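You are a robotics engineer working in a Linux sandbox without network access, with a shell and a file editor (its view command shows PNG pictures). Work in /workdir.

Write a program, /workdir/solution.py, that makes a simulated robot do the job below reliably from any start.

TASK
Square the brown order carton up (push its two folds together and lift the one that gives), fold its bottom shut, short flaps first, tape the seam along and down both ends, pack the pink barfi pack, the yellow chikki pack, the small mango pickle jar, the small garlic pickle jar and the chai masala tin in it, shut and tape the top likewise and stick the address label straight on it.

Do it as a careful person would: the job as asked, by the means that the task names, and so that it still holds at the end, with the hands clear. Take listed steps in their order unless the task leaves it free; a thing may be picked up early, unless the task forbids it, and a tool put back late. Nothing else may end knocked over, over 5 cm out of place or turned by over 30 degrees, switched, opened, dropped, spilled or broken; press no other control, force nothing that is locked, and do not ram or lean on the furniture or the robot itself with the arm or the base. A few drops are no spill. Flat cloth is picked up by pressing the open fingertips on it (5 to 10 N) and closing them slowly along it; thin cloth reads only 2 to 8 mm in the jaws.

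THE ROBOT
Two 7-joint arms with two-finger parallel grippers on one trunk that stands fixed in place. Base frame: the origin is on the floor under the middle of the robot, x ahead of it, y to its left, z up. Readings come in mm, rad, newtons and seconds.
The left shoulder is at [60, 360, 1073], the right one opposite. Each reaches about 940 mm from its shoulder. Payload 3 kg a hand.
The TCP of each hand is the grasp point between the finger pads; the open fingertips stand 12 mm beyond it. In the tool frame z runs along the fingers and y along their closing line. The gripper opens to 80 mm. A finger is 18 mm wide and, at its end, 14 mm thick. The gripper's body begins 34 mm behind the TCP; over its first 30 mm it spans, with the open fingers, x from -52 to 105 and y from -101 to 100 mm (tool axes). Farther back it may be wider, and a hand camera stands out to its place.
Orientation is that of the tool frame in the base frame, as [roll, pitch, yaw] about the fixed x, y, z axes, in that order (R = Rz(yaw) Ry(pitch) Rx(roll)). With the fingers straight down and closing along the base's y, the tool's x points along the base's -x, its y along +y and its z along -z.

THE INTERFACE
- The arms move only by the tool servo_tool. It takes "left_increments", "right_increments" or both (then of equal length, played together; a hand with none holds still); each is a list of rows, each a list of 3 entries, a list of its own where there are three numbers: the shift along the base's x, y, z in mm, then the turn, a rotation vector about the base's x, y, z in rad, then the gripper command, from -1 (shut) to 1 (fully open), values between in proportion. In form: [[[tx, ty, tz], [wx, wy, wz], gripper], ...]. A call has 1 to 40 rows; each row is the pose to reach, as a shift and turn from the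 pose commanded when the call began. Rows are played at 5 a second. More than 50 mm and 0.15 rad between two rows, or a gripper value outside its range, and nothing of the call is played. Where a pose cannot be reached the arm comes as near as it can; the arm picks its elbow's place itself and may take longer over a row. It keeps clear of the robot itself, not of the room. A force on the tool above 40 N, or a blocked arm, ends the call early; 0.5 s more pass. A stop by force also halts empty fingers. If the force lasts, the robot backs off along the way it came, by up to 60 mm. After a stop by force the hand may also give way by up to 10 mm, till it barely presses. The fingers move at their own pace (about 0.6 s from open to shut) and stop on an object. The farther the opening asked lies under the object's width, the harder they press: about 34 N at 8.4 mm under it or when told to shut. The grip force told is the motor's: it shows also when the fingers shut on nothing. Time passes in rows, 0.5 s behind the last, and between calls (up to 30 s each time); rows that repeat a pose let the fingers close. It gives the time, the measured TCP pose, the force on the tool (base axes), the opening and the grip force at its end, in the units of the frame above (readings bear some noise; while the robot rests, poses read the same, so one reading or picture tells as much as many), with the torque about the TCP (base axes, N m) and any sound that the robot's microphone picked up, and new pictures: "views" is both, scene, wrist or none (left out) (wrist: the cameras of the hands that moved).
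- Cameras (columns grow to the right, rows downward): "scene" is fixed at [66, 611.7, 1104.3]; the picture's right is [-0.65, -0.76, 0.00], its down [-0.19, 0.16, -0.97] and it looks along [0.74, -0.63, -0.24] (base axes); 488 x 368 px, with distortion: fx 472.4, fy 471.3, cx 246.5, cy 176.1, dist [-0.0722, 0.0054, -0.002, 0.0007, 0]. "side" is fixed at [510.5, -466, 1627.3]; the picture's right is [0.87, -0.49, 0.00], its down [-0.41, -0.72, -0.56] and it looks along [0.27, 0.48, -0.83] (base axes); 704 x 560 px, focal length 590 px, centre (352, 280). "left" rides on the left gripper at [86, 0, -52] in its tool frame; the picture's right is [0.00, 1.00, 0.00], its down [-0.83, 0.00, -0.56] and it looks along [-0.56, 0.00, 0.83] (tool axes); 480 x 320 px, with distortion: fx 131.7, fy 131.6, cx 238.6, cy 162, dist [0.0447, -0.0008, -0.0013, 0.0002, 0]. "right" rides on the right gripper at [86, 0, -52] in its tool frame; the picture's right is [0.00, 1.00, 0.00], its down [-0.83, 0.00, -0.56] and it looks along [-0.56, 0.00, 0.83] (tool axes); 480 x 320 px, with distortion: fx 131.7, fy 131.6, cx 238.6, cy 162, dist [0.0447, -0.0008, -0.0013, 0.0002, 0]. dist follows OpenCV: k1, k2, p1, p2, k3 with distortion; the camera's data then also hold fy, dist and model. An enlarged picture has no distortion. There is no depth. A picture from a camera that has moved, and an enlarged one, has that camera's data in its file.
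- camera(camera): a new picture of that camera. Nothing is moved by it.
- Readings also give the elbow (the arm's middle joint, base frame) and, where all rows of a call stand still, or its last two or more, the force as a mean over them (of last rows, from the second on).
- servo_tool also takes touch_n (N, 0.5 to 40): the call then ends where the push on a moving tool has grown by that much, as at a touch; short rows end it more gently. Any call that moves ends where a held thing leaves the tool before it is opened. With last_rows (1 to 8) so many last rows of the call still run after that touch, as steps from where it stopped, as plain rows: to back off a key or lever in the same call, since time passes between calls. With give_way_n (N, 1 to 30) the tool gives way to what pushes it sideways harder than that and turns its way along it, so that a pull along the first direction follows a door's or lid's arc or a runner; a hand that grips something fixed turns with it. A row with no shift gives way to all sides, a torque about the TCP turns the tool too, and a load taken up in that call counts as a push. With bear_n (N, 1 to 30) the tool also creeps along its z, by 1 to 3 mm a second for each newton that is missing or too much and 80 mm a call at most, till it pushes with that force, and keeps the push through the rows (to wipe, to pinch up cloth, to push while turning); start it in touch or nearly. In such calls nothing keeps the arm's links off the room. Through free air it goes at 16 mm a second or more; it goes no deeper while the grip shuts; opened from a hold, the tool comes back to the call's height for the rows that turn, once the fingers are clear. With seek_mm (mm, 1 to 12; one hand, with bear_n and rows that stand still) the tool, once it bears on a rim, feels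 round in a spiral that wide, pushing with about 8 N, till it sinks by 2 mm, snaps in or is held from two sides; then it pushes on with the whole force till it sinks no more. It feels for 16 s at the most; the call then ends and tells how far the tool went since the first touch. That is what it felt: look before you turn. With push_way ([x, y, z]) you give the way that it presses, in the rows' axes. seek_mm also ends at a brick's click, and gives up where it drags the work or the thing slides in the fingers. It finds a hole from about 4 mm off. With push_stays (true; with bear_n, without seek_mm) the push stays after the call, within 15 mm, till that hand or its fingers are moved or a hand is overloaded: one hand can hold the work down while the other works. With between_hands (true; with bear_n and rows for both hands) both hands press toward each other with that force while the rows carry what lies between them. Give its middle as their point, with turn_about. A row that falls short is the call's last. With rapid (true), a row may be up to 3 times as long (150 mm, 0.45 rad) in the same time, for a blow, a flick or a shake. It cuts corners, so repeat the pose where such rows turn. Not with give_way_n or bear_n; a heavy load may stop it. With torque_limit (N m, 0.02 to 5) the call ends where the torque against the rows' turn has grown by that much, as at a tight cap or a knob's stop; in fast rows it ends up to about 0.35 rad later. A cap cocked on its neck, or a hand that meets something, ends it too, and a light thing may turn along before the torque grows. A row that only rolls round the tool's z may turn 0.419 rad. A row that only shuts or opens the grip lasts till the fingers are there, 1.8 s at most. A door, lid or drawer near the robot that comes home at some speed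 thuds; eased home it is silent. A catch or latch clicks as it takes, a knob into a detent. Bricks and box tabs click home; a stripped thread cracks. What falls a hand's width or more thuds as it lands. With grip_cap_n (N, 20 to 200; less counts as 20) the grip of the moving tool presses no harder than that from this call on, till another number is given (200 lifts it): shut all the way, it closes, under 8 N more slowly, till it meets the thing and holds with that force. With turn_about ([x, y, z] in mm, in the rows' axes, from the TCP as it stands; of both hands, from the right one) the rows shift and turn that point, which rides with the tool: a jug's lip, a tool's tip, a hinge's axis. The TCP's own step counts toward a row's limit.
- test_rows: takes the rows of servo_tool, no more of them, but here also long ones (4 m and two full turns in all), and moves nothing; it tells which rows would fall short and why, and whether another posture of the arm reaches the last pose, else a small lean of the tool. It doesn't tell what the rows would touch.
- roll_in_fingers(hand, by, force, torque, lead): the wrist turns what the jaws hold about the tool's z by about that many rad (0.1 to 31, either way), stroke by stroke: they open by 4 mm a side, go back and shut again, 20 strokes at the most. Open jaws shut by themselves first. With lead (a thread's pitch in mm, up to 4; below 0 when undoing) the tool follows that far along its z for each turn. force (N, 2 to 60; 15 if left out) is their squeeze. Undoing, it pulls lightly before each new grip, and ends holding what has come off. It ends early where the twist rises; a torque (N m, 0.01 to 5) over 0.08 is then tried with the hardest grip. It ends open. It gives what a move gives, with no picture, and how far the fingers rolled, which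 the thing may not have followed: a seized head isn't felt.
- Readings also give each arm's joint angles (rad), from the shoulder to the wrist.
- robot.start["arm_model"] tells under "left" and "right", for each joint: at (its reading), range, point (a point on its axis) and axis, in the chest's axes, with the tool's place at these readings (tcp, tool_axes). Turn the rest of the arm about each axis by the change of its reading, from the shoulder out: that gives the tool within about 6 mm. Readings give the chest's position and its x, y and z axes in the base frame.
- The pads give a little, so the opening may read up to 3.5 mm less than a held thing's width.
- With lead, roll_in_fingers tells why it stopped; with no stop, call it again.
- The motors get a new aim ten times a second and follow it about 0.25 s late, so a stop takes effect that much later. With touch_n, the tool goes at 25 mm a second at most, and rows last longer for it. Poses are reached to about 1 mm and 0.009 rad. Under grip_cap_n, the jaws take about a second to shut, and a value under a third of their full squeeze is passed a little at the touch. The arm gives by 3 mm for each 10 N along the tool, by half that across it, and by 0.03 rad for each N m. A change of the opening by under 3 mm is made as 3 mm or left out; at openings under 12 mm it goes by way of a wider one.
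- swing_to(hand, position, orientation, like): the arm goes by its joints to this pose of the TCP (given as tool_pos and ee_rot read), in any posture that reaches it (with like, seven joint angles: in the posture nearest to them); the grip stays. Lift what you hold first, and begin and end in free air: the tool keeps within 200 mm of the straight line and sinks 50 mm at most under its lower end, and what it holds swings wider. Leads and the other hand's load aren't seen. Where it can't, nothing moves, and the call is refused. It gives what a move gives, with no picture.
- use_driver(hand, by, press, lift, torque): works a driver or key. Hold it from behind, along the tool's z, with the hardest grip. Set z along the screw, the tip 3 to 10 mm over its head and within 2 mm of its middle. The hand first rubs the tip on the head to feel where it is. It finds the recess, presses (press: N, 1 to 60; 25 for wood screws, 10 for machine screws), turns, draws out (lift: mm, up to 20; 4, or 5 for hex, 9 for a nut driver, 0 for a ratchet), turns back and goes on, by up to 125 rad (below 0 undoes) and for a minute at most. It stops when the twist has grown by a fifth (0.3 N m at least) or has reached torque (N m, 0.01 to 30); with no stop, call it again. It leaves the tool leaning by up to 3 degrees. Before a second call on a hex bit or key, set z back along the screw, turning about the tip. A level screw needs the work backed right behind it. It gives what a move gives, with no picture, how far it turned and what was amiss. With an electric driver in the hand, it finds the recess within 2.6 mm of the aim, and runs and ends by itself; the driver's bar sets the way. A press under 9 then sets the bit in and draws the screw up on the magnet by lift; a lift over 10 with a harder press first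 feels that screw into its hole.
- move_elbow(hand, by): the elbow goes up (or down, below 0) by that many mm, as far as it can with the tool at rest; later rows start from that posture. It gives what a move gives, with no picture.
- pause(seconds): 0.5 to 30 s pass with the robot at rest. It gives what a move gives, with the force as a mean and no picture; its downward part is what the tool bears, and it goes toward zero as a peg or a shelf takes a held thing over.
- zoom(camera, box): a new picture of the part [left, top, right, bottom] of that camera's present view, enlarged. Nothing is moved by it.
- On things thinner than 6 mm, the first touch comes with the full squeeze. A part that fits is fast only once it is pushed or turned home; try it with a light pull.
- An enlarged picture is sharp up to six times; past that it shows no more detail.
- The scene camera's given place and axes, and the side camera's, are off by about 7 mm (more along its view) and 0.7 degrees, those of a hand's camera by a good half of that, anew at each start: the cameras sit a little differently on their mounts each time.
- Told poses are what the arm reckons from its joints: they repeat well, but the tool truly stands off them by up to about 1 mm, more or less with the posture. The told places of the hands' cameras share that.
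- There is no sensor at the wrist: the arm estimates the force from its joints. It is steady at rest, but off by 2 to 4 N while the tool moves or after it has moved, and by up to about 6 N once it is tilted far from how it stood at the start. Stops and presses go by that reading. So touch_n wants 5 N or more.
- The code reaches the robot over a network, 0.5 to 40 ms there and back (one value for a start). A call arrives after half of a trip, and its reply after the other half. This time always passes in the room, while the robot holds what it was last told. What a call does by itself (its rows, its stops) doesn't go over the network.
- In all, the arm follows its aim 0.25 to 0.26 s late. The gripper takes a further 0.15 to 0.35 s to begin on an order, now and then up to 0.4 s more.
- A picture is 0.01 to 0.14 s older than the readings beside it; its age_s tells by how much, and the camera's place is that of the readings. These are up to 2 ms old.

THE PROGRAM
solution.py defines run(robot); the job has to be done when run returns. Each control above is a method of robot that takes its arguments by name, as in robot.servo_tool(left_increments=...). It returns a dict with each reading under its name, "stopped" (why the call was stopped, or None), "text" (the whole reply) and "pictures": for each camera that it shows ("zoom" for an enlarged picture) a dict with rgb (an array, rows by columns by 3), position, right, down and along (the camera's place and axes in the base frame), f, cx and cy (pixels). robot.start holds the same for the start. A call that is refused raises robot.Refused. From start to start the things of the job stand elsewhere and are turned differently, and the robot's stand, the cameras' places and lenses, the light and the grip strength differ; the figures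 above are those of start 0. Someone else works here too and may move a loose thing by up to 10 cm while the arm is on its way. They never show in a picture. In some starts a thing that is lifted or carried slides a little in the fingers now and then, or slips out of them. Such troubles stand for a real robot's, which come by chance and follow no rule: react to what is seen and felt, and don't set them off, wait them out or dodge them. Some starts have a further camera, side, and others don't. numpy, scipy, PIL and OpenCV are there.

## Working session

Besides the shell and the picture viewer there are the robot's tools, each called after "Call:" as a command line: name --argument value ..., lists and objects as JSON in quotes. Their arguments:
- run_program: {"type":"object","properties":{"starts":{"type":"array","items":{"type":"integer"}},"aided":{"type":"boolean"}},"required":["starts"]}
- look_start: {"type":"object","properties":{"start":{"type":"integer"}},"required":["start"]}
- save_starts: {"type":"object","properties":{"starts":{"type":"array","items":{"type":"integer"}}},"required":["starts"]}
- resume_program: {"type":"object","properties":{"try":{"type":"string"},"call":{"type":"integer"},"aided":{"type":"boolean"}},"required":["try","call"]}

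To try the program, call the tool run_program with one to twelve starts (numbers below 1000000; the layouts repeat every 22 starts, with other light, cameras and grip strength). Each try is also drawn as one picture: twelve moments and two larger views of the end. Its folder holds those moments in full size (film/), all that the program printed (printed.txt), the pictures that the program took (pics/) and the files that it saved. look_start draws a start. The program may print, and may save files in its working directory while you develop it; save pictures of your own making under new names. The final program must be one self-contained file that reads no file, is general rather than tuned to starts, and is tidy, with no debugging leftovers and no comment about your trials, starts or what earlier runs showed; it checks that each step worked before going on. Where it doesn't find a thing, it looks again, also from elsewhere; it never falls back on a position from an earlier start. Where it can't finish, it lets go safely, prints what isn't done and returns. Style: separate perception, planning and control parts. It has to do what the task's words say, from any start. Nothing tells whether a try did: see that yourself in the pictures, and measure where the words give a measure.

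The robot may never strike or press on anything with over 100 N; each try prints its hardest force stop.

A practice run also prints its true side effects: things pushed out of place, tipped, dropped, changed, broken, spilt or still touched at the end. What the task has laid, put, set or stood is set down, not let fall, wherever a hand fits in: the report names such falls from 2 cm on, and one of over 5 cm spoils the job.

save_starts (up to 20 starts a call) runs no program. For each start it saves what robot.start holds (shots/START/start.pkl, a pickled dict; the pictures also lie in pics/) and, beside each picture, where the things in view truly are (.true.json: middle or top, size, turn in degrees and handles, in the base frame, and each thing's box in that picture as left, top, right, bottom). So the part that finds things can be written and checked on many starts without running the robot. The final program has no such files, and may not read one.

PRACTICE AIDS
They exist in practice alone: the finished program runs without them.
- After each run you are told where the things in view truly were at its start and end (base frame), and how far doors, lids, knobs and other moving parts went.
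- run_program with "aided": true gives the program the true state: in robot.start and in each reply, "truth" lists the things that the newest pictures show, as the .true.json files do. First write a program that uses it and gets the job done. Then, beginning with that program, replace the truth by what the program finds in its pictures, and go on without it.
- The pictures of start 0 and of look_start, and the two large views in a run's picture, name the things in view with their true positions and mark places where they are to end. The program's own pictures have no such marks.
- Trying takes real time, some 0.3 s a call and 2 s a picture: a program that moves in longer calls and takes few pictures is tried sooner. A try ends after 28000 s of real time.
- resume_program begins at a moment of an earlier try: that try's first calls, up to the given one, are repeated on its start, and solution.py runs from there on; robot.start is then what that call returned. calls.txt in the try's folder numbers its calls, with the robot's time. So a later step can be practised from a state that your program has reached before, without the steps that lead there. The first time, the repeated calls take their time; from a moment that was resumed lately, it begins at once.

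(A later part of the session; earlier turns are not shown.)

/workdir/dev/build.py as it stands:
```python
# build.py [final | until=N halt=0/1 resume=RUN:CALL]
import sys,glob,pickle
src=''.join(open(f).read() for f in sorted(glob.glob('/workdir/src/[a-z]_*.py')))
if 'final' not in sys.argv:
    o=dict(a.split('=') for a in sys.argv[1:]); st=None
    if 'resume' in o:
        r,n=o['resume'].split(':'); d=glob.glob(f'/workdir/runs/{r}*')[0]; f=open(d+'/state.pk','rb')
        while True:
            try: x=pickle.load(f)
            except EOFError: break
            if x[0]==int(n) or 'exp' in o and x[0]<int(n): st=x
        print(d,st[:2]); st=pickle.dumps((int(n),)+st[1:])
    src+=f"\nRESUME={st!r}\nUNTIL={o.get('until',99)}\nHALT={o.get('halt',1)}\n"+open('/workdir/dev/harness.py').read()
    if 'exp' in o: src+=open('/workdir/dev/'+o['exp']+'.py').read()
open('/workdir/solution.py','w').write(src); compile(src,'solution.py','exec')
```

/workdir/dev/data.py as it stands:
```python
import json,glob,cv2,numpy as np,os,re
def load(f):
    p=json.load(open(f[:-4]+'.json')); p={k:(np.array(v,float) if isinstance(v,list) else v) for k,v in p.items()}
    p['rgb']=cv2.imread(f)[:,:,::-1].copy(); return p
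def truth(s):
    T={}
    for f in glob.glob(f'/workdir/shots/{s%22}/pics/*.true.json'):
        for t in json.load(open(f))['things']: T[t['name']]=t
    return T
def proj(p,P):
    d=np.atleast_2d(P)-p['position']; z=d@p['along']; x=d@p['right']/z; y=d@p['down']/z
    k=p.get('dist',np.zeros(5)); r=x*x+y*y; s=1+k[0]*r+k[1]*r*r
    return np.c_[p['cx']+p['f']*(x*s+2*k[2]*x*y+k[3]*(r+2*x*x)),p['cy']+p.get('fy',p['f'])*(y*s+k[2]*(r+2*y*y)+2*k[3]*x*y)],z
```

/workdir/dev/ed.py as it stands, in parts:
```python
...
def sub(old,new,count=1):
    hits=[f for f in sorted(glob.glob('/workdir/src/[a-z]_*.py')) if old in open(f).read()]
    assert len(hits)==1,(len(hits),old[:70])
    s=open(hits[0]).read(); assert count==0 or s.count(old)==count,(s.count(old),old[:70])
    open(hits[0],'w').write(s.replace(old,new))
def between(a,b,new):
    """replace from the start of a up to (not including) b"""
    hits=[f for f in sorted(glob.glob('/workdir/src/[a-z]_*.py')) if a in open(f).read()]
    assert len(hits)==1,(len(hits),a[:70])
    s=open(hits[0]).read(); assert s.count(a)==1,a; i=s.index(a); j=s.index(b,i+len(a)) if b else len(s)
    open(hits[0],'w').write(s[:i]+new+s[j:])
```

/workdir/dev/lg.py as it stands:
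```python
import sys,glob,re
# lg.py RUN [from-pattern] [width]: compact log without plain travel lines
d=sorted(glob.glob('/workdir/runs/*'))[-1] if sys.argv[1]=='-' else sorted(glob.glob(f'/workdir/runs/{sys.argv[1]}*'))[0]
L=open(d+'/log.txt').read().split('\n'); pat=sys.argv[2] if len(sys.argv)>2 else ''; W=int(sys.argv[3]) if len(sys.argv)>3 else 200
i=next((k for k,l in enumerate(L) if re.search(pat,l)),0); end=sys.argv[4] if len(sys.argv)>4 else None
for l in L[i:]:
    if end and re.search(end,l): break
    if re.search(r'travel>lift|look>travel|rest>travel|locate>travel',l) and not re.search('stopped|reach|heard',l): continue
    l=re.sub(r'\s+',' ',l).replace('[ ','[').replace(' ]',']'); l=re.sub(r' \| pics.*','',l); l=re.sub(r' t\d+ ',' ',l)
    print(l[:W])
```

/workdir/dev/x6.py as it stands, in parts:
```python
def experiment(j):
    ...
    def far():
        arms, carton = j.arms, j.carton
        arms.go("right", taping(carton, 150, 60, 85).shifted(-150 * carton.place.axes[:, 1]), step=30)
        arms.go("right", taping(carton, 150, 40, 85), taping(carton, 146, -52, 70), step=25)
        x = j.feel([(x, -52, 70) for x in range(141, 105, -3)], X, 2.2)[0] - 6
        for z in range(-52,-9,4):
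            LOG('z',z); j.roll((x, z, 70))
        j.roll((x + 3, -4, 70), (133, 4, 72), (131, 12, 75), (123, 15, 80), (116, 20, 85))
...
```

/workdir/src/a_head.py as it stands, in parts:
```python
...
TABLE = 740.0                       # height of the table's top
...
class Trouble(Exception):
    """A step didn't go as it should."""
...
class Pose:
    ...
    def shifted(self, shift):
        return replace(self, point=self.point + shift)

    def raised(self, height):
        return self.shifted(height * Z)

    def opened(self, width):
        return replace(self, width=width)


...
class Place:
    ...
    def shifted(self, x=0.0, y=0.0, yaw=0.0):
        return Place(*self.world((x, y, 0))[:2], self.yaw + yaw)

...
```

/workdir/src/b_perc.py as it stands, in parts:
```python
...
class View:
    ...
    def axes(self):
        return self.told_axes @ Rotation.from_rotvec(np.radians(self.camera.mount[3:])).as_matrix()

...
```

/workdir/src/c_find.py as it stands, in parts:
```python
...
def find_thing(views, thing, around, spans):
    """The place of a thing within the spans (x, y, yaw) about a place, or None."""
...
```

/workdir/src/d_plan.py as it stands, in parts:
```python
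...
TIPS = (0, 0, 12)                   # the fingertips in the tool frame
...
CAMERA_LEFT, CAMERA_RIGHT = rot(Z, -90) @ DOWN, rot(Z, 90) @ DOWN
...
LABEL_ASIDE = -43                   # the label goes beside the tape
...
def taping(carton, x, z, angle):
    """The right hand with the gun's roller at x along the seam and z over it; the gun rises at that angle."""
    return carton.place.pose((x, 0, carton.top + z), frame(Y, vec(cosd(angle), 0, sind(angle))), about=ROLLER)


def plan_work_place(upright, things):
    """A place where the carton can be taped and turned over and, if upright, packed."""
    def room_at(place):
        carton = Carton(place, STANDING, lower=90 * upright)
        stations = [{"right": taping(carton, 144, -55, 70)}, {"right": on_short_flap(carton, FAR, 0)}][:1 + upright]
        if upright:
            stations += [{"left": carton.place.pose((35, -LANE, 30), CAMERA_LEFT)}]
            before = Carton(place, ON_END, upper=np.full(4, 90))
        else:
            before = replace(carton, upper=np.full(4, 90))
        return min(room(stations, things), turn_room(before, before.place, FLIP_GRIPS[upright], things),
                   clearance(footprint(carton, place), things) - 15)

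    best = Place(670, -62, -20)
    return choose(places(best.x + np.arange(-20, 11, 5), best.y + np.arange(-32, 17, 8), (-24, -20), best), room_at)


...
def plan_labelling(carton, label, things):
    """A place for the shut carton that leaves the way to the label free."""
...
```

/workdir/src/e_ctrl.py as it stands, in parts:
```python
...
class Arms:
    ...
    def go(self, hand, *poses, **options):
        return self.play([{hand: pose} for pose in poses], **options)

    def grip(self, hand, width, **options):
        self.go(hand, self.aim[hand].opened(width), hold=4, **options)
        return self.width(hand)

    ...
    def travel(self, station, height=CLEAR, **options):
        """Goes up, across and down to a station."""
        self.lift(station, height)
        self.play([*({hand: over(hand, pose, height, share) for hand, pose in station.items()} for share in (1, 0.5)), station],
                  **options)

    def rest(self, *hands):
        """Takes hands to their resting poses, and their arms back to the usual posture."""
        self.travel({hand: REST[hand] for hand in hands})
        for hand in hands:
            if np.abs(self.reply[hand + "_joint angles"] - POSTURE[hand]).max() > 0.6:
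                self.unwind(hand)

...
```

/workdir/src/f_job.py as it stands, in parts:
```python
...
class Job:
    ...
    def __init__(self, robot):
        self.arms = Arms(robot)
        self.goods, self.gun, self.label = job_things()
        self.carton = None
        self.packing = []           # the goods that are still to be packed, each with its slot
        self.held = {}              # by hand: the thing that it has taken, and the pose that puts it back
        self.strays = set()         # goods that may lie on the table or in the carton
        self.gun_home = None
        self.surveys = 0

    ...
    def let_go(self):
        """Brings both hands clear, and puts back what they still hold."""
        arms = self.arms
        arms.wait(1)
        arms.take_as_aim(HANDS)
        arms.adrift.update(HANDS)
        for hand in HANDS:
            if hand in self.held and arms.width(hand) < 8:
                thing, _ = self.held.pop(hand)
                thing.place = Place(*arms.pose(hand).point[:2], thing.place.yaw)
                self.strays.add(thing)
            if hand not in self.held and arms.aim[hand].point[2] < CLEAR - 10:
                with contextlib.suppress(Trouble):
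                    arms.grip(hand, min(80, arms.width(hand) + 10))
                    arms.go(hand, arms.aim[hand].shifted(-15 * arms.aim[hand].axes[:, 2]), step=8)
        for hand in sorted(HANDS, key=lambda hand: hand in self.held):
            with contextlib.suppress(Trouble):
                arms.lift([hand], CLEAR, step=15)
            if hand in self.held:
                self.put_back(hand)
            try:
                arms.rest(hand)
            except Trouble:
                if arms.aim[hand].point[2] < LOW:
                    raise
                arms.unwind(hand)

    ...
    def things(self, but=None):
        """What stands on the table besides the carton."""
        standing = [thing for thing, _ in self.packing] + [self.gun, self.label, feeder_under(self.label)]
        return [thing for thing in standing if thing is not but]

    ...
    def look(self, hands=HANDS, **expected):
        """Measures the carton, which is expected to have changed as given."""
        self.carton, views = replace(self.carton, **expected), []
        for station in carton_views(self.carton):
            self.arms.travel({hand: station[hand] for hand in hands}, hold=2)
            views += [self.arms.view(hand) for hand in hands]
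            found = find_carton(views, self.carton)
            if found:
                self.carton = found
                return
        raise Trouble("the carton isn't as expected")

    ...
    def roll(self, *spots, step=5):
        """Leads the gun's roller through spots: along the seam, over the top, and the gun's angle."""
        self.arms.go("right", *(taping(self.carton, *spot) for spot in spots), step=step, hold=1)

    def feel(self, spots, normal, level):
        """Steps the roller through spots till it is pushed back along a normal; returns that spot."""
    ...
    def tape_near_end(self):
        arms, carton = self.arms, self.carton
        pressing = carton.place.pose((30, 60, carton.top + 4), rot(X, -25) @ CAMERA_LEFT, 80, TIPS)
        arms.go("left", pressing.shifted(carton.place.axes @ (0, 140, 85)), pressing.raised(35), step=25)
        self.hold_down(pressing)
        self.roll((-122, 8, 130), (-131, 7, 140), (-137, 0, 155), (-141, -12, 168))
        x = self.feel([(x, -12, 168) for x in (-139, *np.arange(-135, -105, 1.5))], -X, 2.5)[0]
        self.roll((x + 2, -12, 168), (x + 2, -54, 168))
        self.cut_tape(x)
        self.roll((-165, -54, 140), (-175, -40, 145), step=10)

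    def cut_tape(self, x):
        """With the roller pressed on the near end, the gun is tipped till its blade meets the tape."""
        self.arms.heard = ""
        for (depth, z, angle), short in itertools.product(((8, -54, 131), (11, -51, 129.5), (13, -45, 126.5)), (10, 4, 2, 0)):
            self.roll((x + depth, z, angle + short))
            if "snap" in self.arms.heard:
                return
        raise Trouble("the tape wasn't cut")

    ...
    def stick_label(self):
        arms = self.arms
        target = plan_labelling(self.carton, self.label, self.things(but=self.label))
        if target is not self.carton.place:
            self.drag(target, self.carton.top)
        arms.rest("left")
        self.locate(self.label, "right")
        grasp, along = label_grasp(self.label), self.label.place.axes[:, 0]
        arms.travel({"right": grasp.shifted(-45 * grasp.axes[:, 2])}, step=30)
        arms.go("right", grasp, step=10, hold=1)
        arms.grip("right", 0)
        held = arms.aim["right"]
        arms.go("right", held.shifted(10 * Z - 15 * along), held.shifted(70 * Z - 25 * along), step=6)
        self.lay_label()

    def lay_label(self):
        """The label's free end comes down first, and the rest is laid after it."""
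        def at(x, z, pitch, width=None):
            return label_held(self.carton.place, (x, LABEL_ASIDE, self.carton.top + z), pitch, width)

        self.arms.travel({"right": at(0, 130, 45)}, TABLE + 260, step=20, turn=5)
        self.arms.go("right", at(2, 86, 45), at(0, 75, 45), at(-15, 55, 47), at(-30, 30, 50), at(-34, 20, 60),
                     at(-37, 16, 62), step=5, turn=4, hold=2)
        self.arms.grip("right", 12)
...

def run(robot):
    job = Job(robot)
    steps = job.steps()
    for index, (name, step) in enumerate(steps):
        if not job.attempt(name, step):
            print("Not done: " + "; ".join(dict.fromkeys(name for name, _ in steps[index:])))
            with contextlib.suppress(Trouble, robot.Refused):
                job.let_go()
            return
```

View /tmp/a.png

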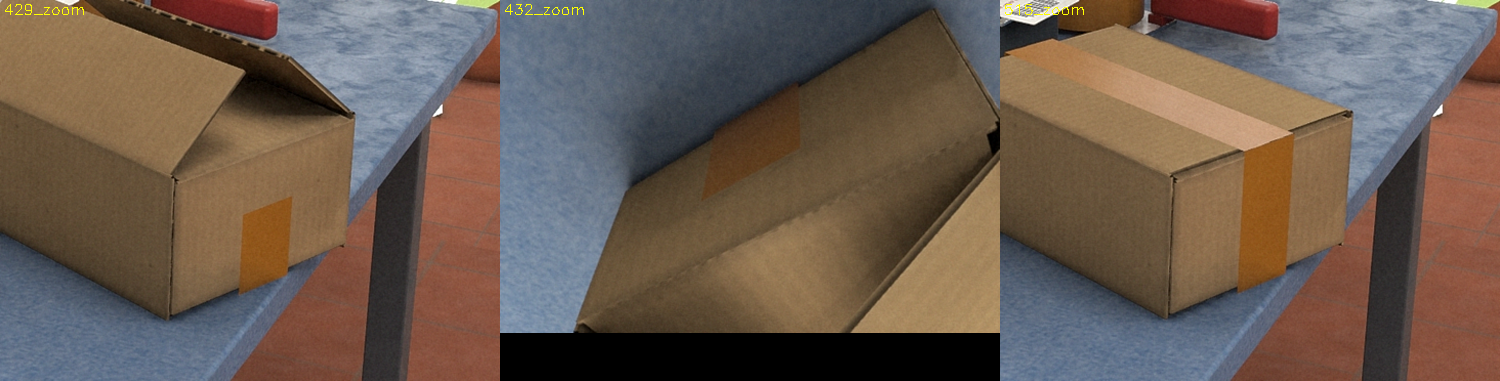

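```bash
cd /workdir; cat src/b_perc.py src/c_find.py
```

```text
# ==================================================================== perception

TABLE_TINT = vec(-0.17, 0.21)       # log(R/G), log(B/G) of the table under white light
COLOURS = {                         # ranges of hue and of saturation in that plane
    "card": ((-88, -42), (0.17, 1.3)),
    "orange": ((-68, -31), (0.42, 9)),
    "red": ((-24, 10), (0.34, 9)),
    "pink": ((13, 50), (0.36, 9)),
    "green": ((-175, -105), (0.22, 9)),
    "yellow": ((-98, -71), (0.8, 9)),
}
HUE_FROM_CARD = {"green": (-130, -45), "yellow": (-45, -11), "orange": (-11, 32), "red": (32, 64), "pink": (64, 120)}


def ramp(value, low, high):
    return np.clip((value - low) / (high - low), 0, 1)


class Camera:
    """What is learnt about a hand's camera: how it sits on its mount, and its colour cast."""

    def __init__(self):
        self.mount = np.zeros(6)    # shift (mm) and turn (degrees) in the camera's own axes
        self.cast = None


class View:
    """One picture with its geometry and its colour classes."""

    def __init__(self, picture, camera):
        self.camera = camera
        self.told_position = np.array(picture["position"], float)
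        self.told_axes = np.column_stack([picture[k] for k in ("right", "down", "along")])
        self.focal = vec(picture["f"], picture.get("fy", picture["f"]))
        self.centre = vec(picture["cx"], picture["cy"])
        self.dist = np.array(picture.get("dist", np.zeros(5)), float)
        self.rgb = np.asarray(picture["rgb"], np.float32)
        logs = np.log(cv2.GaussianBlur(self.rgb, (0, 0), 0.8) + 4)
        tint = logs[..., [0, 2]] - logs[..., 1:2]
        if camera.cast is None:
            blue = (tint[..., 1] - tint[..., 0])[:len(tint) * 5 // 8]
            table = blue > np.percentile(blue, 95) - 0.15
            camera.cast = np.median(tint[:len(blue)][table], axis=0) - TABLE_TINT
        self.tint = (tint - camera.cast).astype(np.float32)
        self.light = logs[..., 1]
        self.maps = {}

    @property
    def position(self):
        return self.told_position + self.told_axes @ self.camera.mount[:3]

    @property
    def axes(self):
        return self.told_axes @ Rotation.from_rotvec(np.radians(self.camera.mount[3:])).as_matrix()

    def project(self, points):
        """Pixels of points; those behind or far beside the camera land outside the picture."""
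        local = (np.asarray(points, float) - self.position) @ self.axes
        flat = local[..., :2] / np.maximum(local[..., 2:], 1e-3)
        flat = np.clip(flat, -3, 3)
        x, y = flat[..., 0], flat[..., 1]
        k1, k2, p1, p2, k3 = self.dist
        r = x * x + y * y
        gain = 1 + r * (k1 + r * (k2 + r * k3))
        bent = np.stack([x * gain + 2 * p1 * x * y + p2 * (r + 2 * x * x),
                         y * gain + p1 * (r + 2 * y * y) + 2 * p2 * x * y], axis=-1)
        return np.where(local[..., 2:] > 1, bent * self.focal + self.centre - 0.5, -1e4)

    def holds(self, pixels, margin=2):
        """Whether pixels lie in the picture and above the hand's own fingers."""
        height, width = self.light.shape
        end = vec(width, min(height, self.centre[1] + 0.33 * self.focal[1]))
        return np.all((pixels > margin) & (pixels < end - 1 - margin), axis=-1)

    @staticmethod
    def read(image, pixels):
        """Image values at an array of pixels; zero outside the picture."""
        flat = pixels.reshape(-1, 2).astype(np.float32)
        rows = -(-len(flat) // 1024)
        grid = np.resize(flat, (rows, 1024, 2))
        values = cv2.remap(image, grid, None, cv2.INTER_LINEAR)
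        return values.reshape(rows * 1024, *image.shape[2:])[:len(flat)].reshape(pixels.shape[:-1] + image.shape[2:])

    def shows(self, colour):
        """For each pixel, from 0 to 1, how surely it has that colour."""
        if colour not in self.maps:
            self.maps[colour] = self._classify(colour).astype(np.float32)
        return self.maps[colour]

    def _classify(self, colour):
        if colour.startswith("not "):
            return 1 - self.shows(colour[4:])
        red, blue = self.tint[..., 0], self.tint[..., 1]
        hue, saturation = np.degrees(np.arctan2(blue, red)), np.hypot(red, blue)
        if colour == "table":
            return ramp(saturation, 0.06, 0.14) * ramp(np.abs(wrap(hue - 129)), 55, 35)
        if colour == "white":
            table = self.shows("table") > 0.9
            level = np.median(self.light[table] if table.any() else self.light)
            return ramp(saturation, 0.2, 0.12) * ramp(self.light - level, 0.05, 0.25)
        (low, high), (least, most) = COLOURS[colour]
        return (ramp(hue, low - 4, low + 4) * ramp(hue, high + 4, high - 4)
                * ramp(saturation, 0.85 * least, 1.15 * least) * ramp(saturation, 1.1 * most, 0.9 * most))


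def outline(view, parts, spacing):
    """Points on the outline of convex parts as seen in a view.

    Returns for each point its weights on the parts' stacked corners as (first, second,
    share), its pixel and its outward normal in the picture.
    """
    eye, corners = view.position, np.vstack(parts)
    shadow = (corners[:, :2] - eye[:2]) * 300 / np.maximum(eye[2] - corners[:, 2:], 5)
    starts = np.cumsum([0] + [len(part) for part in parts])
    rings = [a + cv2.convexHull(shadow[a:b].astype(np.float32), returnPoints=False).ravel()
             for a, b in zip(starts, starts[1:])]
    first, second, share = [], [], []
    for ring in rings:
        for i, j in zip(ring, np.roll(ring, -1)):
            count = int(np.linalg.norm(corners[i] - corners[j]) / spacing + 0.5)
            first += [i] * count
            second += [j] * count
            share += list((np.arange(count) + 0.5) / max(count, 1))
    first, second, share = np.array(first), np.array(second), np.array(share)[:, None]
    points = corners[first] * (1 - share) + corners[second] * share
    tangent = shadow[second] - shadow[first]
    outward = tangent[:, ::-1] * (1, -1) / np.maximum(np.linalg.norm(tangent, axis=1, keepdims=True), 1e-6)
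    drop = np.maximum(eye[2] - points[:, 2:], 5)
    here = (points[:, :2] - eye[:2]) * 300 / drop
    free = np.ones(len(points), bool)
    for ring, gap in itertools.product(rings, (0.3, 5.0)):
        edge = np.roll(shadow[ring], -1, axis=0) - shadow[ring]
        reach = (here + gap * outward)[:, None] - shadow[ring]
        free &= (edge[:, 0] * reach[..., 1] - edge[:, 1] * reach[..., 0] < 0).any(axis=1)
    pixels = view.project(points)
    way = view.project(points + 0.02 * (corners[second] - corners[first])) - pixels
    normals = way[:, ::-1] * (1, -1) / np.maximum(np.linalg.norm(way, axis=1, keepdims=True), 1e-6)
    outside = view.project(points + np.c_[outward, np.zeros(len(points))]) - pixels
    normals *= np.sign((normals * outside).sum(axis=1, keepdims=True))
    keep = free & view.holds(pixels, 5)
    return (first[keep], second[keep], share[keep]), pixels[keep], normals[keep]


def find_edges(view, pixels, normals, inside, outside, reach):
    """Searches along the normals for the step from one colour to the other: offsets, and where found."""
    offsets = np.arange(-np.ceil(reach) - 5, np.ceil(reach) + 5.1, 0.5)
    lines = pixels[:, None] + offsets[:, None] * normals[:, None]
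    inner, outer = view.read(view.shows(inside), lines), view.read(view.shows(outside), lines)
    index = np.arange(10, len(offsets) - 10)
    step = (np.minimum(inner[:, index - 4], inner[:, index - 6])
            * np.minimum(outer[:, index + 4], outer[:, index + 6]))
    best = index[np.argmax(step - 0.25 * np.abs(offsets[index]) / reach, axis=1)]
    rows = np.arange(len(pixels))[:, None]
    aside = normals[:, None, ::-1] * (1, -1)
    rgb = sum(view.read(view.rgb, lines + k * aside) for k in (-1, 0, 1))
    contrast = rgb[rows, best[:, None] - 6] - rgb[rows, best[:, None] + 6]
    contrast = contrast if inside == "white" else contrast - contrast.mean(axis=2, keepdims=True)
    signal = (rgb * contrast).sum(axis=2)
    window = best[:, None] + np.arange(-7, 8)
    slope = signal[rows, window - 1] - signal[rows, window + 1]
    weight = np.maximum(slope - 0.4 * slope.max(axis=1, keepdims=True), 0) + 1e-9
    return (offsets[window] * weight).sum(axis=1) / weight.sum(axis=1), step[rows[:, 0], best - 10] > 0.4


def fit_outline(build, start, spread, views, inside, outside="table", spacing=9, reaches=(14, 7, 3, 2)):
    """Fits the values that build() makes parts from to the outlines in the views.

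    Returns the values, their standard errors and the share of the outline that was matched.
    """
    start, spread = np.array(start, float), np.array(spread, float)
    values, errors, matched = start, spread, 0.0
    for reach in reaches:
        parts = build(values)
        seen, total = [], 0
        for view in views:
            weights, pixels, normals = outline(view, parts, spacing)
            if len(pixels):
                scale = view.focal[0] / np.linalg.norm(np.vstack(parts).mean(axis=0) - view.position)
                offsets, found = find_edges(view, pixels, normals, inside, outside, max(2, reach * scale))
                edges = pixels + offsets[:, None] * normals
                seen.append((view, [w[found] for w in weights], edges[found], normals[found], max(0.5, scale * reach / 4)))
                total += len(pixels)

        def misfit(v):
            corners = np.vstack(build(v))
            gaps = [((view.project(corners[i] * (1 - t) + corners[j] * t) - edges) * normals).sum(axis=1) / noise
                    for view, (i, j, t), edges, normals, noise in seen]
            gaps = np.concatenate(gaps + [[]])
            return np.r_[np.sign(gaps) * np.sqrt(np.log1p(gaps ** 2)), (v - start) / spread]

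        result = least_squares(lambda v: misfit(values + v), np.zeros(len(values)), max_nfev=12,
                               x_scale=np.minimum(spread, 3), diff_step=None)
        values = values + result.x
        errors = np.sqrt(np.diag(np.linalg.inv(result.jac.T @ result.jac)))
        matched = np.sum(np.abs(result.fun[:-len(values)]) < 1.3) / max(total, 1)
    build(values)
    return values, errors, matched


def evidence(views, colour, points):
    """How well points show a colour, as the mean over the views that hold them."""
    total, count = 0.0, 0.0
    for view in views:
        pixels = view.project(points)
        held = view.holds(pixels)
        total, count = total + held * view.read(view.shows(colour), pixels), count + held
    return total / np.maximum(count, 1)


def search(views, marks, around, spans, step, turn):
    """The place near a given one where the marks, (colour, points, weight) each, are seen best."""
    for steps in ((step, step, turn), (step / 3, step / 3, turn / 3)):
        xs, ys, yaws = (np.arange(-int(span / s), int(span / s) + 1) * s for span, s in zip(spans, steps))
        shifts = block(xs, ys, [0])
        scores = np.array([sum(weight * evidence(views, colour, around.shifted(yaw=yaw).world(points) + shifts[:, None]).mean(axis=1)
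                               for colour, points, weight in marks) for yaw in yaws])
        scores -= 1e-4 * (np.linalg.norm(shifts, axis=1) + np.abs(yaws)[:, None])
        i, j = np.unravel_index(np.argmax(scores), scores.shape)
        around = Place(*(around.xy + shifts[j, :2]), around.yaw + yaws[i])
        spans = (step, step, min(turn, spans[2]))
    return around, scores[i, j]


def border(half_x, half_y, height, count=4):
    """Points along a level rectangle."""
    along = np.linspace(-1, 1, count)
    return np.unique(np.vstack([block(along, (-1, 1), [1]), block((-1, 1), along, [1])]), axis=0) * (half_x, half_y, height)


def marks_of(thing):
    """Where a thing shows its colour from above, and where beside it that colour ends."""
    top = np.vstack(thing.shape)[:, 2].max()
    if len(thing.shape) > 1:
        return [("red", block(np.linspace(-100, 15, 7), [0], [40]), 0.4), ("red", drum(84, 27, 28, [53], 8), 0.3),
                ("orange", drum(84, 27, 46, [53], 8), 0.3), ("red", block((-90, -50), (-32, 32), [40]), -0.5)]
    if thing.is_round:
        return [(thing.colour, np.vstack([drum(0, 0, r, [top], 8) for r in (13, 22)]), 1.0),
                (thing.colour, drum(0, 0, 42, [top], 12), -1.0)]
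    x, y = thing.size[:2] / 2
    return [(thing.colour, border(x - 5, y - 5, top, 5), 1.0), (thing.colour, border(x + 12, y + 12, top, 5), -0.8)]


def find_thing(views, thing, around, spans):
    """The place of a thing within the spans (x, y, yaw) about a place, or None."""
    spans = (*spans[:2], 0 if thing.is_round and len(thing.shape) == 1 else spans[2])
    place, score = search(views, marks_of(thing), around, spans, 12, 12)
    if score < 0.3:
        return None
    colours = ("white", "not white") if thing.colour == "white" else ("not table", "table")
    values, errors, matched = fit_outline(lambda v: replace(thing, place=Place(*v)).parts(),
                                          (place.x, place.y, place.yaw), (8, 8, 6 if spans[2] else 0.1),
                                          views, *colours, spacing=5, reaches=(8, 4, 2))
    return Place(*values) if matched > 0.35 and errors[:2].max() < 2 else None


def find_packed(view, thing, carton):
    """The place of one of the goods on the carton's floor, or None. Its colour is told from that of the card round it."""
    walls = view.project(carton.place.world(border(HALF_LONG, HALF_WIDE, 50, 9)))
    inside = cv2.fillConvexPoly(np.zeros(view.light.shape, np.float32), cv2.convexHull(walls.astype(np.int32)), 1)
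    card = unit(np.median(view.tint[inside > 0], axis=0))
    along, across = view.tint @ card, view.tint @ (-card[1], card[0])
    hue, (low, high) = np.degrees(np.arctan2(across, along)), HUE_FROM_CARD[thing.colour]
    unlike = ramp(np.hypot(across, np.maximum(along - 0.62, 0)), 0.06, 0.11)
    vivid = ramp(np.hypot(along, across) / COLOURS[thing.colour][1][0], 0.6, 0.75)
    view.maps[thing.colour] = (inside * unlike * vivid * (hue > low) * (hue < high)).astype(np.float32)
    lifted = replace(thing, shape=[part + 2 * BOARD * Z for part in thing.shape])
    place, score = search([view], marks_of(lifted), carton.place.shifted(yaw=90), (126, 108, 0 if thing.is_round else 84), 9, 12)
    return place if score > 0.58 else None


def carton_marks(carton):
    """Points spread over the carton's panels, in its place's frame."""
    corners = carton.place.local(np.array(carton.parts())).reshape(-1, 2, 2, 2, 3).mean(axis=2)
    shares = np.array([(1 - s, s) for s in (0.06, 0.5, 0.94)])
    points = np.einsum("ia,jb,pabk->pijk", shares, shares, corners).reshape(-1, 3)
    return [("card", points, 1.0), ("table", points, -0.5)]


def calibrate(views, cameras):
    """Finds the flat carton in views of both hands, and with it how their cameras sit."""
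    flat = Carton(Place(700, -40, 0), LYING, skew=2)
    place, score = search(views, carton_marks(flat), flat.place, (160, 160, 30), 20, 6)

    def build(values):
        for camera, mount in zip(cameras, values[3:].reshape(-1, 6)):
            camera.mount = mount
        return replace(flat, place=Place(*values[:3])).parts()

    values, _, matched = fit_outline(build, np.r_[place.x, place.y, place.yaw, np.zeros(12)],
                                     [30, 30, 8] + [3, 3, 3, 0.4, 0.4, 0.4] * 2, views, "card",
                                     reaches=(20, 12, 6, 3, 2))
    return replace(flat, place=Place(*values[:3])) if score > 0.6 and matched > 0.55 else None


def cover(views, carton):
    """Area of card less area of anything else, in pixels, that the carton would hide in the views."""
    total = 0.0
    for view in views:
        mask = np.zeros(view.light.shape, np.uint8)
        for pixels in view.project(np.array(carton.parts())):
            if pixels.min() > -5e3:
                cv2.fillConvexPoly(mask, cv2.convexHull((pixels * 8).astype(np.int32)), 1, shift=3)
        rows = int(view.centre[1] + 0.33 * view.focal[1])
        total += (2 * view.shows("card")[:rows] - 1)[mask[:rows] > 0].sum()
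    return total


def swing_flaps(views, carton):
    """The carton with each upper flap at the angle at which it covers the card in the views best."""
    for side in range(4):
        angles = np.r_[carton.upper[side], np.arange(-40, 91, 5)]
        scores = np.array([cover(views, carton.with_flap(side, angle)) for angle in angles])
        if scores.max() > scores[0] + 60 * len(views):
            carton = carton.with_flap(side, angles[np.argmax(scores)])
    return carton


def find_carton(views, expected):
    """The carton as it is, starting from how it is expected; None where it doesn't look like that."""
    loose_flaps, loose_walls = expected.stance is STANDING, expected.stance is LYING and expected.skew > 10
    place, score = search(views, carton_marks(expected), expected.place, (130, 130, 18), 16, 6)
    carton = replace(expected, place=place)
    spread = [10, 10, 5, 6 if loose_walls else 0.3] + [10 if loose_flaps else 1] * 4

    def build(values):
        return replace(expected, place=Place(*values[:3]), skew=values[3], upper=values[4:])

    def refine(start, reaches):
        values, errors, matched = fit_outline(
            lambda v: build(v).parts(), np.r_[start.place.xy, start.place.yaw, start.skew, start.upper],
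            spread, views, "card", "not card", reaches=reaches)
        return build(values), errors, matched

    carton, _, _ = refine(carton, (16, 8, 4))
    carton, errors, matched = refine(swing_flaps(views, carton) if loose_flaps else carton, (6, 3, 2))
    return carton if score > 0.5 and matched > 0.45 and errors[:3].max() < 1.5 else None


def find_carton_among(views, guesses):
    """The carton as the guess that suits the views best makes it out, or None."""
    guesses = guesses + [replace(guess, skew=skew) for guess in guesses if guess.stance is LYING for skew in (2, 18, 35, 55, 75)]
    found = [carton for carton in (find_carton(views, guess) for guess in guesses) if carton]
    return max(found, key=lambda carton: cover(views, carton), default=None)
```

```bash
cd /workdir/dev; python3 lg.py 080_start3 "== 17" 150 | cut -c1-200; cat ed.py pv.py
```

```text
== 17 stick the label on #440 t1074
 plan_labelling -> (666.1,-57.5,-24.1) 0.0s
 find_thing address label -> (888.5,-274.7,-5.1) | [888.0, -275.0, 815.0]y-95.0t0
#449 stick_label>travel r[801.2 -266.2 859.2] F[5.1 -0.2 0.1] w39.8 
#450 g>stick_label r[835.7 -268.9 831.2] F[3.9 0.1 1.1] w39.8 
#451 stick_label>grip r[835.8 -268.5 840.] F[-2.7 -2.3 11.7] w0.0 g38.9 
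#452 g>stick_label r[810.6 -267.6 902.] F[4.3 -1.6 0.1] w0.0 
#454 lay_label>travel r[640.5 -93. 985.2] F[3.7 -1.7 0.8] w0.0 
#455 stick_label>lay_label r[608.7 -78.5 876.1] F[-1.6 -3.8 6.1] w1.4 
#456 lay_label>grip r[609.2 -79. 877.7] F[0.5 -0.1 0.7] w12.0 g0.1 
#457 stick_label>lay_label r[572.5 -62.6 873.2] F[3.6 0.1 0.] w12.0 
#458 stick_label>lay_label r[563.9 -59. 956.6] F[1.4 -1.3 -0.7] w12.0 
== 18 smooth the label #458 t1117
#459 smooth_label>travel r[659. -91.4 873.7] F[-1.3 -1.1 -1.3] w0.0 
#460 g>smooth_label r[659.4 -91.2 870.1] F[-2.2 -1. -0.8] w0.0 
#461 g>smooth_label r[659.4 -91.3 857.4] F[-1.7 -0.9 4.5] w0.0 
#462 g>smooth_label r[659.4 -91.3 857.6] F[-0.2 -1.6 0.9] w80.0 
#463 g>smooth_label r[659.3 -91.4 869.9] F[-0.7 -1.5 -1.5] w80.0 
#464 g>smooth_label r[652.1 -107.7 870.1] F[-1.1 -0.5 -0.6] w0.0 
#465 g>smooth_label r[652.1 -107.7 857.6] F[-2.4 -1.5 4.9] w0.0 
#466 g>smooth_label r[652.1 -107.7 857.7] F[0. -0.5 0.7] w80.0 
#467 g>smooth_label r[652.3 -107.8 870.2] F[0. -1.4 -0.7] w80.0 
#468 g>smooth_label r[666.6 -74.8 870.6] F[-1.1 -0.9 1.] w0.0 
#469 g>smooth_label r[666.6 -74.7 857.4] F[-3.4 -0.8 5.1] w0.0 
#470 g>smooth_label r[666.6 -74.7 857.5] F[-1.1 0.1 0.] w80.0 
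#471 g>smooth_label r[666.8 -75.8 870.6] F[-0.3 -1. -0.7] w80.0 
#472 g>smooth_label r[644.2 -124.4 870.2] F[-1.2 -0.5 -0.1] w0.0 
#473 g>smooth_label r[644.1 -124.3 857.5] F[-3.4 -2.6 5.6] w0.0 
#474 g>smooth_label r[644. -124.4 857.7] F[0.1 -0.2 -0.2] w80.0 
#475 g>smooth_label r[644.6 -124.2 870.] F[-2. 0.3 -0.8] w80.0 
== 19 bring the hands clear #475 t1146
== end #477 t1150

import glob
def sub(old,new,count=1):
    hits=[f for f in sorted(glob.glob('/workdir/src/[a-z]_*.py')) if old in open(f).read()]
    assert len(hits)==1,(len(hits),old[:70])
    s=open(hits[0]).read(); assert count==0 or s.count(old)==count,(s.count(old),old[:70])
    open(hits[0],'w').write(s.replace(old,new))
def between(a,b,new):
    """replace from the start of a up to (not including) b"""
    hits=[f for f in sorted(glob.glob('/workdir/src/[a-z]_*.py')) if a in open(f).read()]
    assert len(hits)==1,(len(hits),a[:70])
    s=open(hits[0]).read(); assert s.count(a)==1,a; i=s.index(a); j=s.index(b,i+len(a)) if b else len(s)
    open(hits[0],'w').write(s[:i]+new+s[j:])
from data import *
import time,pickle
RESUME=None; UNTIL=99; HALT=1
exec(''.join(open(f).read() for f in sorted(glob.glob('/workdir/src/[a-z]_*.py'))))
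_h=open('/workdir/dev/harness.py').read(); exec(_h[:_h.index('def LOG')]+_h[_h.index('def tcarton'):_h.index('def watch')])
np.set_printoptions(precision=1,suppress=True,linewidth=200)
def draw(view,parts,inside='card',outside='table',k=2,reach=3,spacing=9):
    im=cv2.resize(view.rgb[:,:,::-1].astype(np.uint8),None,fx=k,fy=k,interpolation=cv2.INTER_CUBIC)
    w,px,n=outline(view,parts,spacing)
    if len(px):
        o,f=find_edges(view,px,n,inside,outside,reach)
        for p,nn,oo,ff in zip(px,n,o,f):
            q=((p+.5)*k-.5); cv2.circle(im,tuple(int(x*16) for x in q),16,(0,255,0) if ff else (0,0,255),-1,cv2.LINE_AA,4)
            if ff: cv2.line(im,tuple(int(x*16) for x in q),tuple(int(x*16) for x in q+nn*oo*k*5),(255,255,255),1,cv2.LINE_AA,4)
    return im
def sheet(ims,cols):
    H=max(i.shape[0] for i in ims); W=max(i.shape[1] for i in ims)
    ims=[np.pad(i,((0,H-i.shape[0]),(0,W-i.shape[1]),(0,0))) for i in ims]; ims+=[np.zeros((H,W,3),np.uint8)]*(-len(ims)%cols)
    cv2.imwrite('/tmp/a.png',np.vstack([np.hstack(ims[i:i+cols]) for i in range(0,len(ims),cols)]))
def loadall(f):
    o=[]
    if not os.path.exists(f): return o
    with open(f,'rb') as h:
        while True:
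            try: o.append(pickle.load(h))
            except EOFError: return o
def seen(d,names=None):
    """yields name, views, args, result, truth of each perception call of a run"""
    calls=[int(l.split()[0]) for l in open(d+'/calls.txt') if l.split()[-1] in('camera','zoom')]
    files=sorted((f for f in glob.glob(d+'/pics/*.png') if not f.split('/')[-1].startswith('000')),key=lambda f:int(f.split('/')[-1].split('_')[0]))
    F=dict(zip(calls[::-1],files[::-1]))
    for name,cams,a,r,T in loadall(d+'/seen.pk'):
        if names and name not in names: continue
        views=[]; C={}
        for call,mount,cast in cams:
            f=F[call]; h=f.split('_')[-1][:-4]
            if h not in C: C[h]=Camera(); C[h].mount=mount; C[h].cast=cast
            v=View(load(f),C[h]); v.call=call; views.append(v)
        yield name,views,thaw(a,{}),thaw(r,{}),T
```

```bash
cd /workdir/dev; python3 - <<'E'
from ed import *
sub('''            if found:
                self.carton = found
                return
        raise Trouble("the carton isn't as expected")''','''            if found:
                self.carton = found
                return views
        raise Trouble("the carton isn't as expected")''')
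sub('''"""Measures the carton, which is expected to have changed as given."""''','''"""Measures the carton, which is expected to have changed as given, and returns the views."""''')
# tape legs
sub('''def plan_work_place(upright, things):''','''def tape_ends(carton):
    """How far down the far and the near end the tape goes; the top's keeps off the bottom's."""
    return (-43, -49) if carton.lower else (-52, -54)


def plan_work_place(upright, things):''')
sub('''        arms.go("right", taping(carton, 150, 60, 85).shifted(-150 * carton.place.axes[:, 1]), step=30)
        arms.go("right", taping(carton, 150, 40, 85), taping(carton, 146, -52, 70), step=25)
        x = self.feel([(x, -52, 70) for x in range(141, 105, -3)], X, 2.2)[0] - 6
        arms.heard = ""
        self.roll((x, -52, 70), (x, -10, 70))''','''        low = tape_ends(carton)[0]
        arms.go("right", taping(carton, 150, 60, 85).shifted(-150 * carton.place.axes[:, 1]), step=30)
        arms.go("right", taping(carton, 150, 40, 85), taping(carton, 146, low, 70), step=25)
        x = self.feel([(x, low, 70) for x in range(141, 105, -3)], X, 2.2)[0] - 6
        arms.heard = ""
        self.roll((x, low, 70), (x, -10, 70))''')
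sub('''        self.roll((x + 2, -12, 168), (x + 2, -54, 168))
        self.cut_tape(x)
        self.roll((-165, -54, 140), (-175, -40, 145), step=10)

    def cut_tape(self, x):''','''        low = tape_ends(carton)[1]
        arms.heard = ""
        self.roll((x + 2, -12, 168), (x + 2, low, 168))
        if "rip" not in arms.heard:
            raise Trouble("the tape didn't run down the near end")
        self.cut_tape(x, low)
        self.roll((-165, low, 140), (-175, -40, 145), step=10)

    def cut_tape(self, x, low):''')
sub('''self.roll((x + depth, z, angle + short))''','''self.roll((x + depth, max(z, low), angle + short))''')
# label
sub('''def carton_marks(carton):''','''def find_label(views, label, carton):
    """The place of the label on the shut carton's top, or None."""
    lying = replace(label, shape=[part + (carton.top - part[:, 2].max()) * Z for part in label.shape])
    return find_thing(views, lying, carton.place, (72, 72, 24))


def carton_marks(carton):''')
sub('''        arms = self.arms
        target = plan_labelling(self.carton, self.label, self.things(but=self.label))
''','''        arms = self.arms
        if self.label in self.strays and find_label(self.look(), self.label, self.carton):
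            return
        target = plan_labelling(self.carton, self.label, self.things(but=self.label))
''')
sub('''        arms.travel({"right": grasp.shifted(-45 * grasp.axes[:, 2])}, step=30)
        arms.go("right", grasp, step=10, hold=1)
        arms.grip("right", 0)
''','''        arms.travel({"right": grasp.shifted(-45 * grasp.axes[:, 2])}, step=30)
        arms.go("right", grasp, step=10, hold=1)
        arms.grip("right", 0)
        self.strays.add(self.label)
''')
sub('''        self.lay_label()

''','''        self.lay_label()
        self.label_place()

    def label_place(self):
        place = find_label(self.look(), self.label, self.carton)
        if place is None:
            raise Trouble("the label isn't on the carton")
        return place

''')
between('''        arms = self.arms
        poses = [self.carton.place.pose((8, LABEL_ASIDE''','''

def run(robot):''','''        arms, place = self.arms, self.label_place()
        poses = [place.pose((0, y, self.carton.top), CAMERA_RIGHT, 0, TIPS) for y in (9, -9, 27, -27)]
        arms.rest("left")
        arms.travel({"right": poses[0].raised(15)}, TABLE + 200)
        for pose in poses:
            arms.go("right", pose.raised(12), hold=3)
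            arms.go("right", pose.raised(-3), step=4, hold=1)
            arms.go("right", *(pose.raised(-3 - width / 32).opened(width) for width in (20, 40, 60, 80)), hold=2)
            arms.go("right", pose.raised(12).opened(80), step=8)
        if abs(self.label_place().yaw - self.carton.place.yaw) > 5:
            raise Trouble("the label isn't straight")
''')
sub('''self.strays = set()         # goods that may lie on the table or in the carton''','''self.strays = set()         # things that may be in or on the carton already''')
E
python3 build.py halt=0
```

```text
(no output)
```

Call:
run_program --starts '[1,2,4,6,7,8,9,10,11,12]' --aided true

```text
start 1: the program ran to its end; ended at 1425 s after 603 calls; force stops 0; side effects: none; picture: runs/083_start1/film.png
truly, at the start (base frame, mm): brown order carton middle [719.0, 32.0, 742.0], turned -88.0 degrees; pink barfi pack middle [811.0, 332.0, 758.0], turned -20.0 degrees; brown order carton inside top [675.0, 31.0, 828.0], turned -88.0 degrees; yellow chikki pack middle [841.0, 223.0, 755.0], turned -11.0 degrees; small mango pickle jar middle [602.0, 244.0, 761.0], turned -57.0 degrees; small garlic pickle jar middle [678.0, 386.0, 761.0], turned -71.0 degrees; chai masala tin middle [689.0, 267.0, 761.0], turned -102.0 degrees; address label middle [909.0, -258.0, 815.0], turned -91.0 degrees; brown order carton back bottom flap middle [632.0, -141.0, 752.0], turned to 0.0 degrees (shut 90.0, open 0.0); brown order carton right bottom flap middle [637.0, -176.0, 745.0], turned to -0.0 degrees (shut 90.0, open 0.0); brown order carton back wall middle [726.0, -137.0, 752.0], turned to 178.0 degrees (shut 90.0, open 0.0); brown order carton right wall middle [727.0, -173.0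, 745.0], turned to 2.0 degrees (shut 90.0, open 0.0); brown order carton front bottom flap middle [625.0, 29.0, 742.0], turned to 0.0 degrees (shut 90.0, open 0.0); brown order carton back top flap middle [819.0, -134.0, 752.0], turned to 0.0 degrees (shut 90.0, open 0.0); brown order carton left bottom flap middle [628.0, 64.0, 749.0], turned to 0.0 degrees (shut 90.0, open 0.0); brown order carton right top flap middle [817.0, -169.0, 745.0], turned to -0.0 degrees (shut 90.0, open 0.0)
truly, at the end (base frame, mm): brown order carton middle [639.0, -131.0, 792.0], turned 160.0 degrees; pink barfi pack middle [764.0, -53.0, 765.0], turned -111.0 degrees; brown order carton inside top [669.0, -50.0, 748.0], turned 160.0 degrees; yellow chikki pack middle [679.0, -21.0, 758.0], turned -110.0 degrees; small mango pickle jar middle [651.0, -96.0, 765.0], turned -170.0 degrees; small garlic pickle jar middle [592.0, 10.0, 769.0], turned -179.0 degrees; chai masala tin middle [572.0, -45.0, 768.0], turned -29.0 degrees; address label middle [909.0, -258.0, 815.0], turned -91.0 degrees; brown order carton front top flap middle [651.0, -99.0, 869.0], turned to 52.8 degrees (shut 90.0, open 0.0); brown order carton back top flap middle [686.0, 0.0, 869.0], turned to 52.8 degrees (shut 90.0, open 0.0); brown order carton right top flap middle [595.0, -22.0, 841.0], turned to 87.6 degrees (shut 90.0, open 0.0); brown order carton right wall middle [554.0, -7.0, 792.0], turned to 89.8 degrees (shut 90.0, open 0.0); brown order carton back wall middle [698.0, 32.0, 792.0], turned to 90.3 degrees (shut 90.0, open 0.0); brown order carton left top flap middle [742.0, -77.0, 841.0], turned to 87.6 degrees (shut 90.0, open 0.0)
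truly, parts that move: brown order carton back bottom flap turns from 90 (shut) to 0 (open) degrees: 0 at the start, -0.1 to 90.3 on the way, 90 at the end; brown order carton right bottom flap turns from 90 (shut) to 0 (open) degrees: -0 at the start, -0 to 115.4 on the way, 89.8 at the end; brown order carton back wall turns from 90 (shut) to 0 (open) degrees: 178 at the start, 47.6 to 178 on the way, 90.3 at the end; brown order carton right wall turns from 90 (shut) to 0 (open) degrees: 2 at the start, 2 to 132.4 on the way, 89.8 at the end; brown order carton front bottom flap turns from 90 (shut) to 0 (open) degrees: 0 at the start, -0.1 to 90.3 on the way, 90 at the end; brown order carton back top flap turns from 90 (shut) to 0 (open) degrees: 0 at the start, -1.2 to 90.3 on the way, 52.8 at the end; brown order carton left bottom flap turns from 90 (shut) to 0 (open) degrees: 0 at the start, 0 to 115.9 on the way, 89.8 at the end; brown order carton right top flap turns from 90 (shut) to 0 (open) degrees: -0 at the start, -0.6 to 114.2 on the way, 87.6 at the end
Trouble in trying to square the carton up: the carton isn't as expected
Trouble in trying to square the carton up: the carton isn't as expected
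Trouble in trying to tape the top: a pose is out of reach
Trouble in trying to tape the top: a pose is out of reach
Trouble in trying to tape the top: a pose is out of reach
Trouble in trying to tape the top: a pose is out of reach
Not done: tape the top; stick the label on; smooth the label; bring the hands clear

start 2: the program ran to its end; ended at 1219 s after 520 calls; force stops 0; side effects: none; picture: runs/083_start2/film.png
truly, at the start (base frame, mm): brown order carton middle [708.0, 62.0, 742.0], turned -93.0 degrees; pink barfi pack middle [826.0, 364.0, 758.0], turned 16.0 degrees; brown order carton inside top [663.0, 65.0, 828.0], turned -93.0 degrees; yellow chikki pack middle [858.0, 217.0, 755.0], turned -12.0 degrees; small mango pickle jar middle [622.0, 236.0, 761.0], turned -106.0 degrees; small garlic pickle jar middle [623.0, 368.0, 761.0], turned -58.0 degrees; chai masala tin middle [757.0, 238.0, 761.0], turned -115.0 degrees; address label middle [748.0, -311.0, 815.0], turned -86.0 degrees; brown order carton right wall middle [697.0, -143.0, 745.0], turned to 2.0 degrees (shut 90.0, open 0.0); brown order carton back wall middle [699.0, -107.0, 752.0], turned to 178.0 degrees (shut 90.0, open 0.0); brown order carton right bottom flap middle [607.0, -138.0, 745.0], turned to -0.0 degrees (shut 90.0, open 0.0); brown order carton back bottom flap middle [605.0, -103.0, 752.0], turned to 0.0 degrees (shut 90.0, open 0.0); label feeder middle [774.0, -309.0, 777.0], turned -86.0 degrees; brown order carton back top flap middle [793.0, -112.0, 752.0], turned to 0.0 degrees (shut 90.0, open 0.0); brown order carton left bottom flap middle [620.0, 102.0, 749.0], turned to 0.0 degrees (shut 90.0, open 0.0); brown order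 carton front bottom flap middle [614.0, 67.0, 742.0], turned to 0.0 degrees (shut 90.0, open 0.0)
truly, at the end (base frame, mm): brown order carton middle [525.0, -76.0, 792.0], turned 140.0 degrees; pink barfi pack middle [671.0, -46.0, 765.0], turned -130.0 degrees; brown order carton inside top [581.0, -10.0, 748.0], turned 140.0 degrees; yellow chikki pack middle [601.0, 12.0, 758.0], turned -130.0 degrees; small mango pickle jar middle [555.0, -50.0, 765.0], turned 126.0 degrees; small garlic pickle jar middle [529.0, 68.0, 769.0], turned -156.0 degrees; chai masala tin middle [497.0, 22.0, 768.0], turned -63.0 degrees; address label middle [565.0, -51.0, 845.0], turned -129.0 degrees; brown order carton right top flap middle [520.0, 41.0, 839.0], turned to 89.9 degrees (shut 90.0, open 0.0); brown order carton right wall middle [487.0, 69.0, 792.0], turned to 89.8 degrees (shut 90.0, open 0.0); brown order carton back top flap middle [608.0, 24.0, 843.0], turned to 90.1 degrees (shut 90.0, open 0.0); brown order carton back wall middle [636.0, 57.0, 792.0], turned to 90.2 degrees (shut 90.0, open 0.0); label feeder middle [774.0, -308.0, 777.0], turned -86.0 degrees; brown order carton front top flap middle [553.0, -43.0, 843.0], turned to 90.2 degrees (shut 90.0, open 0.0); brown order carton left top flap middle [641.0, -60.0, 839.0], turned to 89.9 degrees (shut 90.0, open 0.0); red tape gun middle [769.0, -464.0, 769.0], turned -3.0 degrees
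truly, parts that move: brown order carton right wall turns from 90 (shut) to 0 (open) degrees: 2 at the start, 2 to 132.7 on the way, 89.8 at the end; brown order carton back wall turns from 90 (shut) to 0 (open) degrees: 178 at the start, 47.3 to 178 on the way, 90.2 at the end; brown order carton right bottom flap turns from 90 (shut) to 0 (open) degrees: -0 at the start, -0 to 115.6 on the way, 89.7 at the end; brown order carton back bottom flap turns from 90 (shut) to 0 (open) degrees: 0 at the start, -0.2 to 90.3 on the way, 90 at the end; brown order carton back top flap turns from 90 (shut) to 0 (open) degrees: 0 at the start, -0.4 to 90.3 on the way, 90.1 at the end; brown order carton left bottom flap turns from 90 (shut) to 0 (open) degrees: 0 at the start, -0.1 to 116.5 on the way, 89.7 at the end; brown order carton front bottom flap turns from 90 (shut) to 0 (open) degrees: 0 at the start, -0.2 to 90.3 on the way, 90 at the end; brown order carton left wall turns from 90 (shut) to 0 (open) degrees: 2 at the start, 2 to 132.7 on the way, 89.8 at the end
Trouble in trying to pack the goods: the garlic pickle jar has been moved

start 4: the program ran to its end; ended at 1234 s after 523 calls; force stops 1, the hardest at 40 N; side effects: none; picture: runs/083_start4/film.png
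truly, at the start (base frame, mm): brown order carton middle [737.0, 11.0, 742.0], turned -106.0 degrees; pink barfi pack middle [796.0, 334.0, 758.0], turned -4.0 degrees; brown order carton inside top [694.0, 23.0, 828.0], turned -106.0 degrees; yellow chikki pack middle [898.0, 168.0, 755.0], turned -21.0 degrees; small mango pickle jar middle [661.0, 253.0, 761.0], turned -61.0 degrees; small garlic pickle jar middle [689.0, 369.0, 761.0], turned -96.0 degrees; chai masala tin middle [795.0, 226.0, 761.0], turned -106.0 degrees; address label middle [832.0, -308.0, 815.0], turned -89.0 degrees; brown order carton back wall middle [691.0, -153.0, 752.0], turned to 178.0 degrees (shut 90.0, open 0.0); brown order carton right bottom flap middle [595.0, -162.0, 745.0], turned to -0.0 degrees (shut 90.0, open 0.0); brown order carton back bottom flap middle [601.0, -127.0, 752.0], turned to 0.0 degrees (shut 90.0, open 0.0); brown order carton back top flap middle [781.0, -178.0, 752.0], turned to 0.0 degrees (shut 90.0, open 0.0); label feeder middle [858.0, -307.0, 777.0], turned -89.0 degrees; brown order carton left bottom flap middle [660.0, 69.0, 749.0], turned to 0.0 degrees (shut 90.0, open 0.0); brown order carton front bottom flap middle [647.0, 36.0, 742.0], turned to 0.0 degrees (shut 90.0, open 0.0); brown order carton front top flap middle [827.0, -14.0, 742.0], turned to 0.0 degrees (shut 90.0, open 0.0)
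truly, at the end (base frame, mm): brown order carton middle [752.0, -171.0, 792.0], turned 173.0 degrees; pink barfi pack middle [848.0, -67.0, 765.0], turned -98.0 degrees; brown order carton inside top [762.0, -85.0, 748.0], turned 173.0 degrees; yellow chikki pack middle [761.0, -55.0, 758.0], turned -98.0 degrees; small mango pickle jar middle [747.0, -132.0, 765.0], turned -159.0 degrees; small garlic pickle jar middle [673.0, -41.0, 769.0], turned 165.0 degrees; chai masala tin middle [666.0, -101.0, 768.0], turned -17.0 degrees; address label middle [771.0, -129.0, 845.0], turned -96.0 degrees; brown order carton front top flap middle [757.0, -128.0, 843.0], turned to 90.2 degrees (shut 90.0, open 0.0); brown order carton right top flap middle [684.0, -76.0, 839.0], turned to 89.9 degrees (shut 90.0, open 0.0); brown order carton right wall middle [641.0, -71.0, 792.0], turned to 89.8 degrees (shut 90.0, open 0.0)
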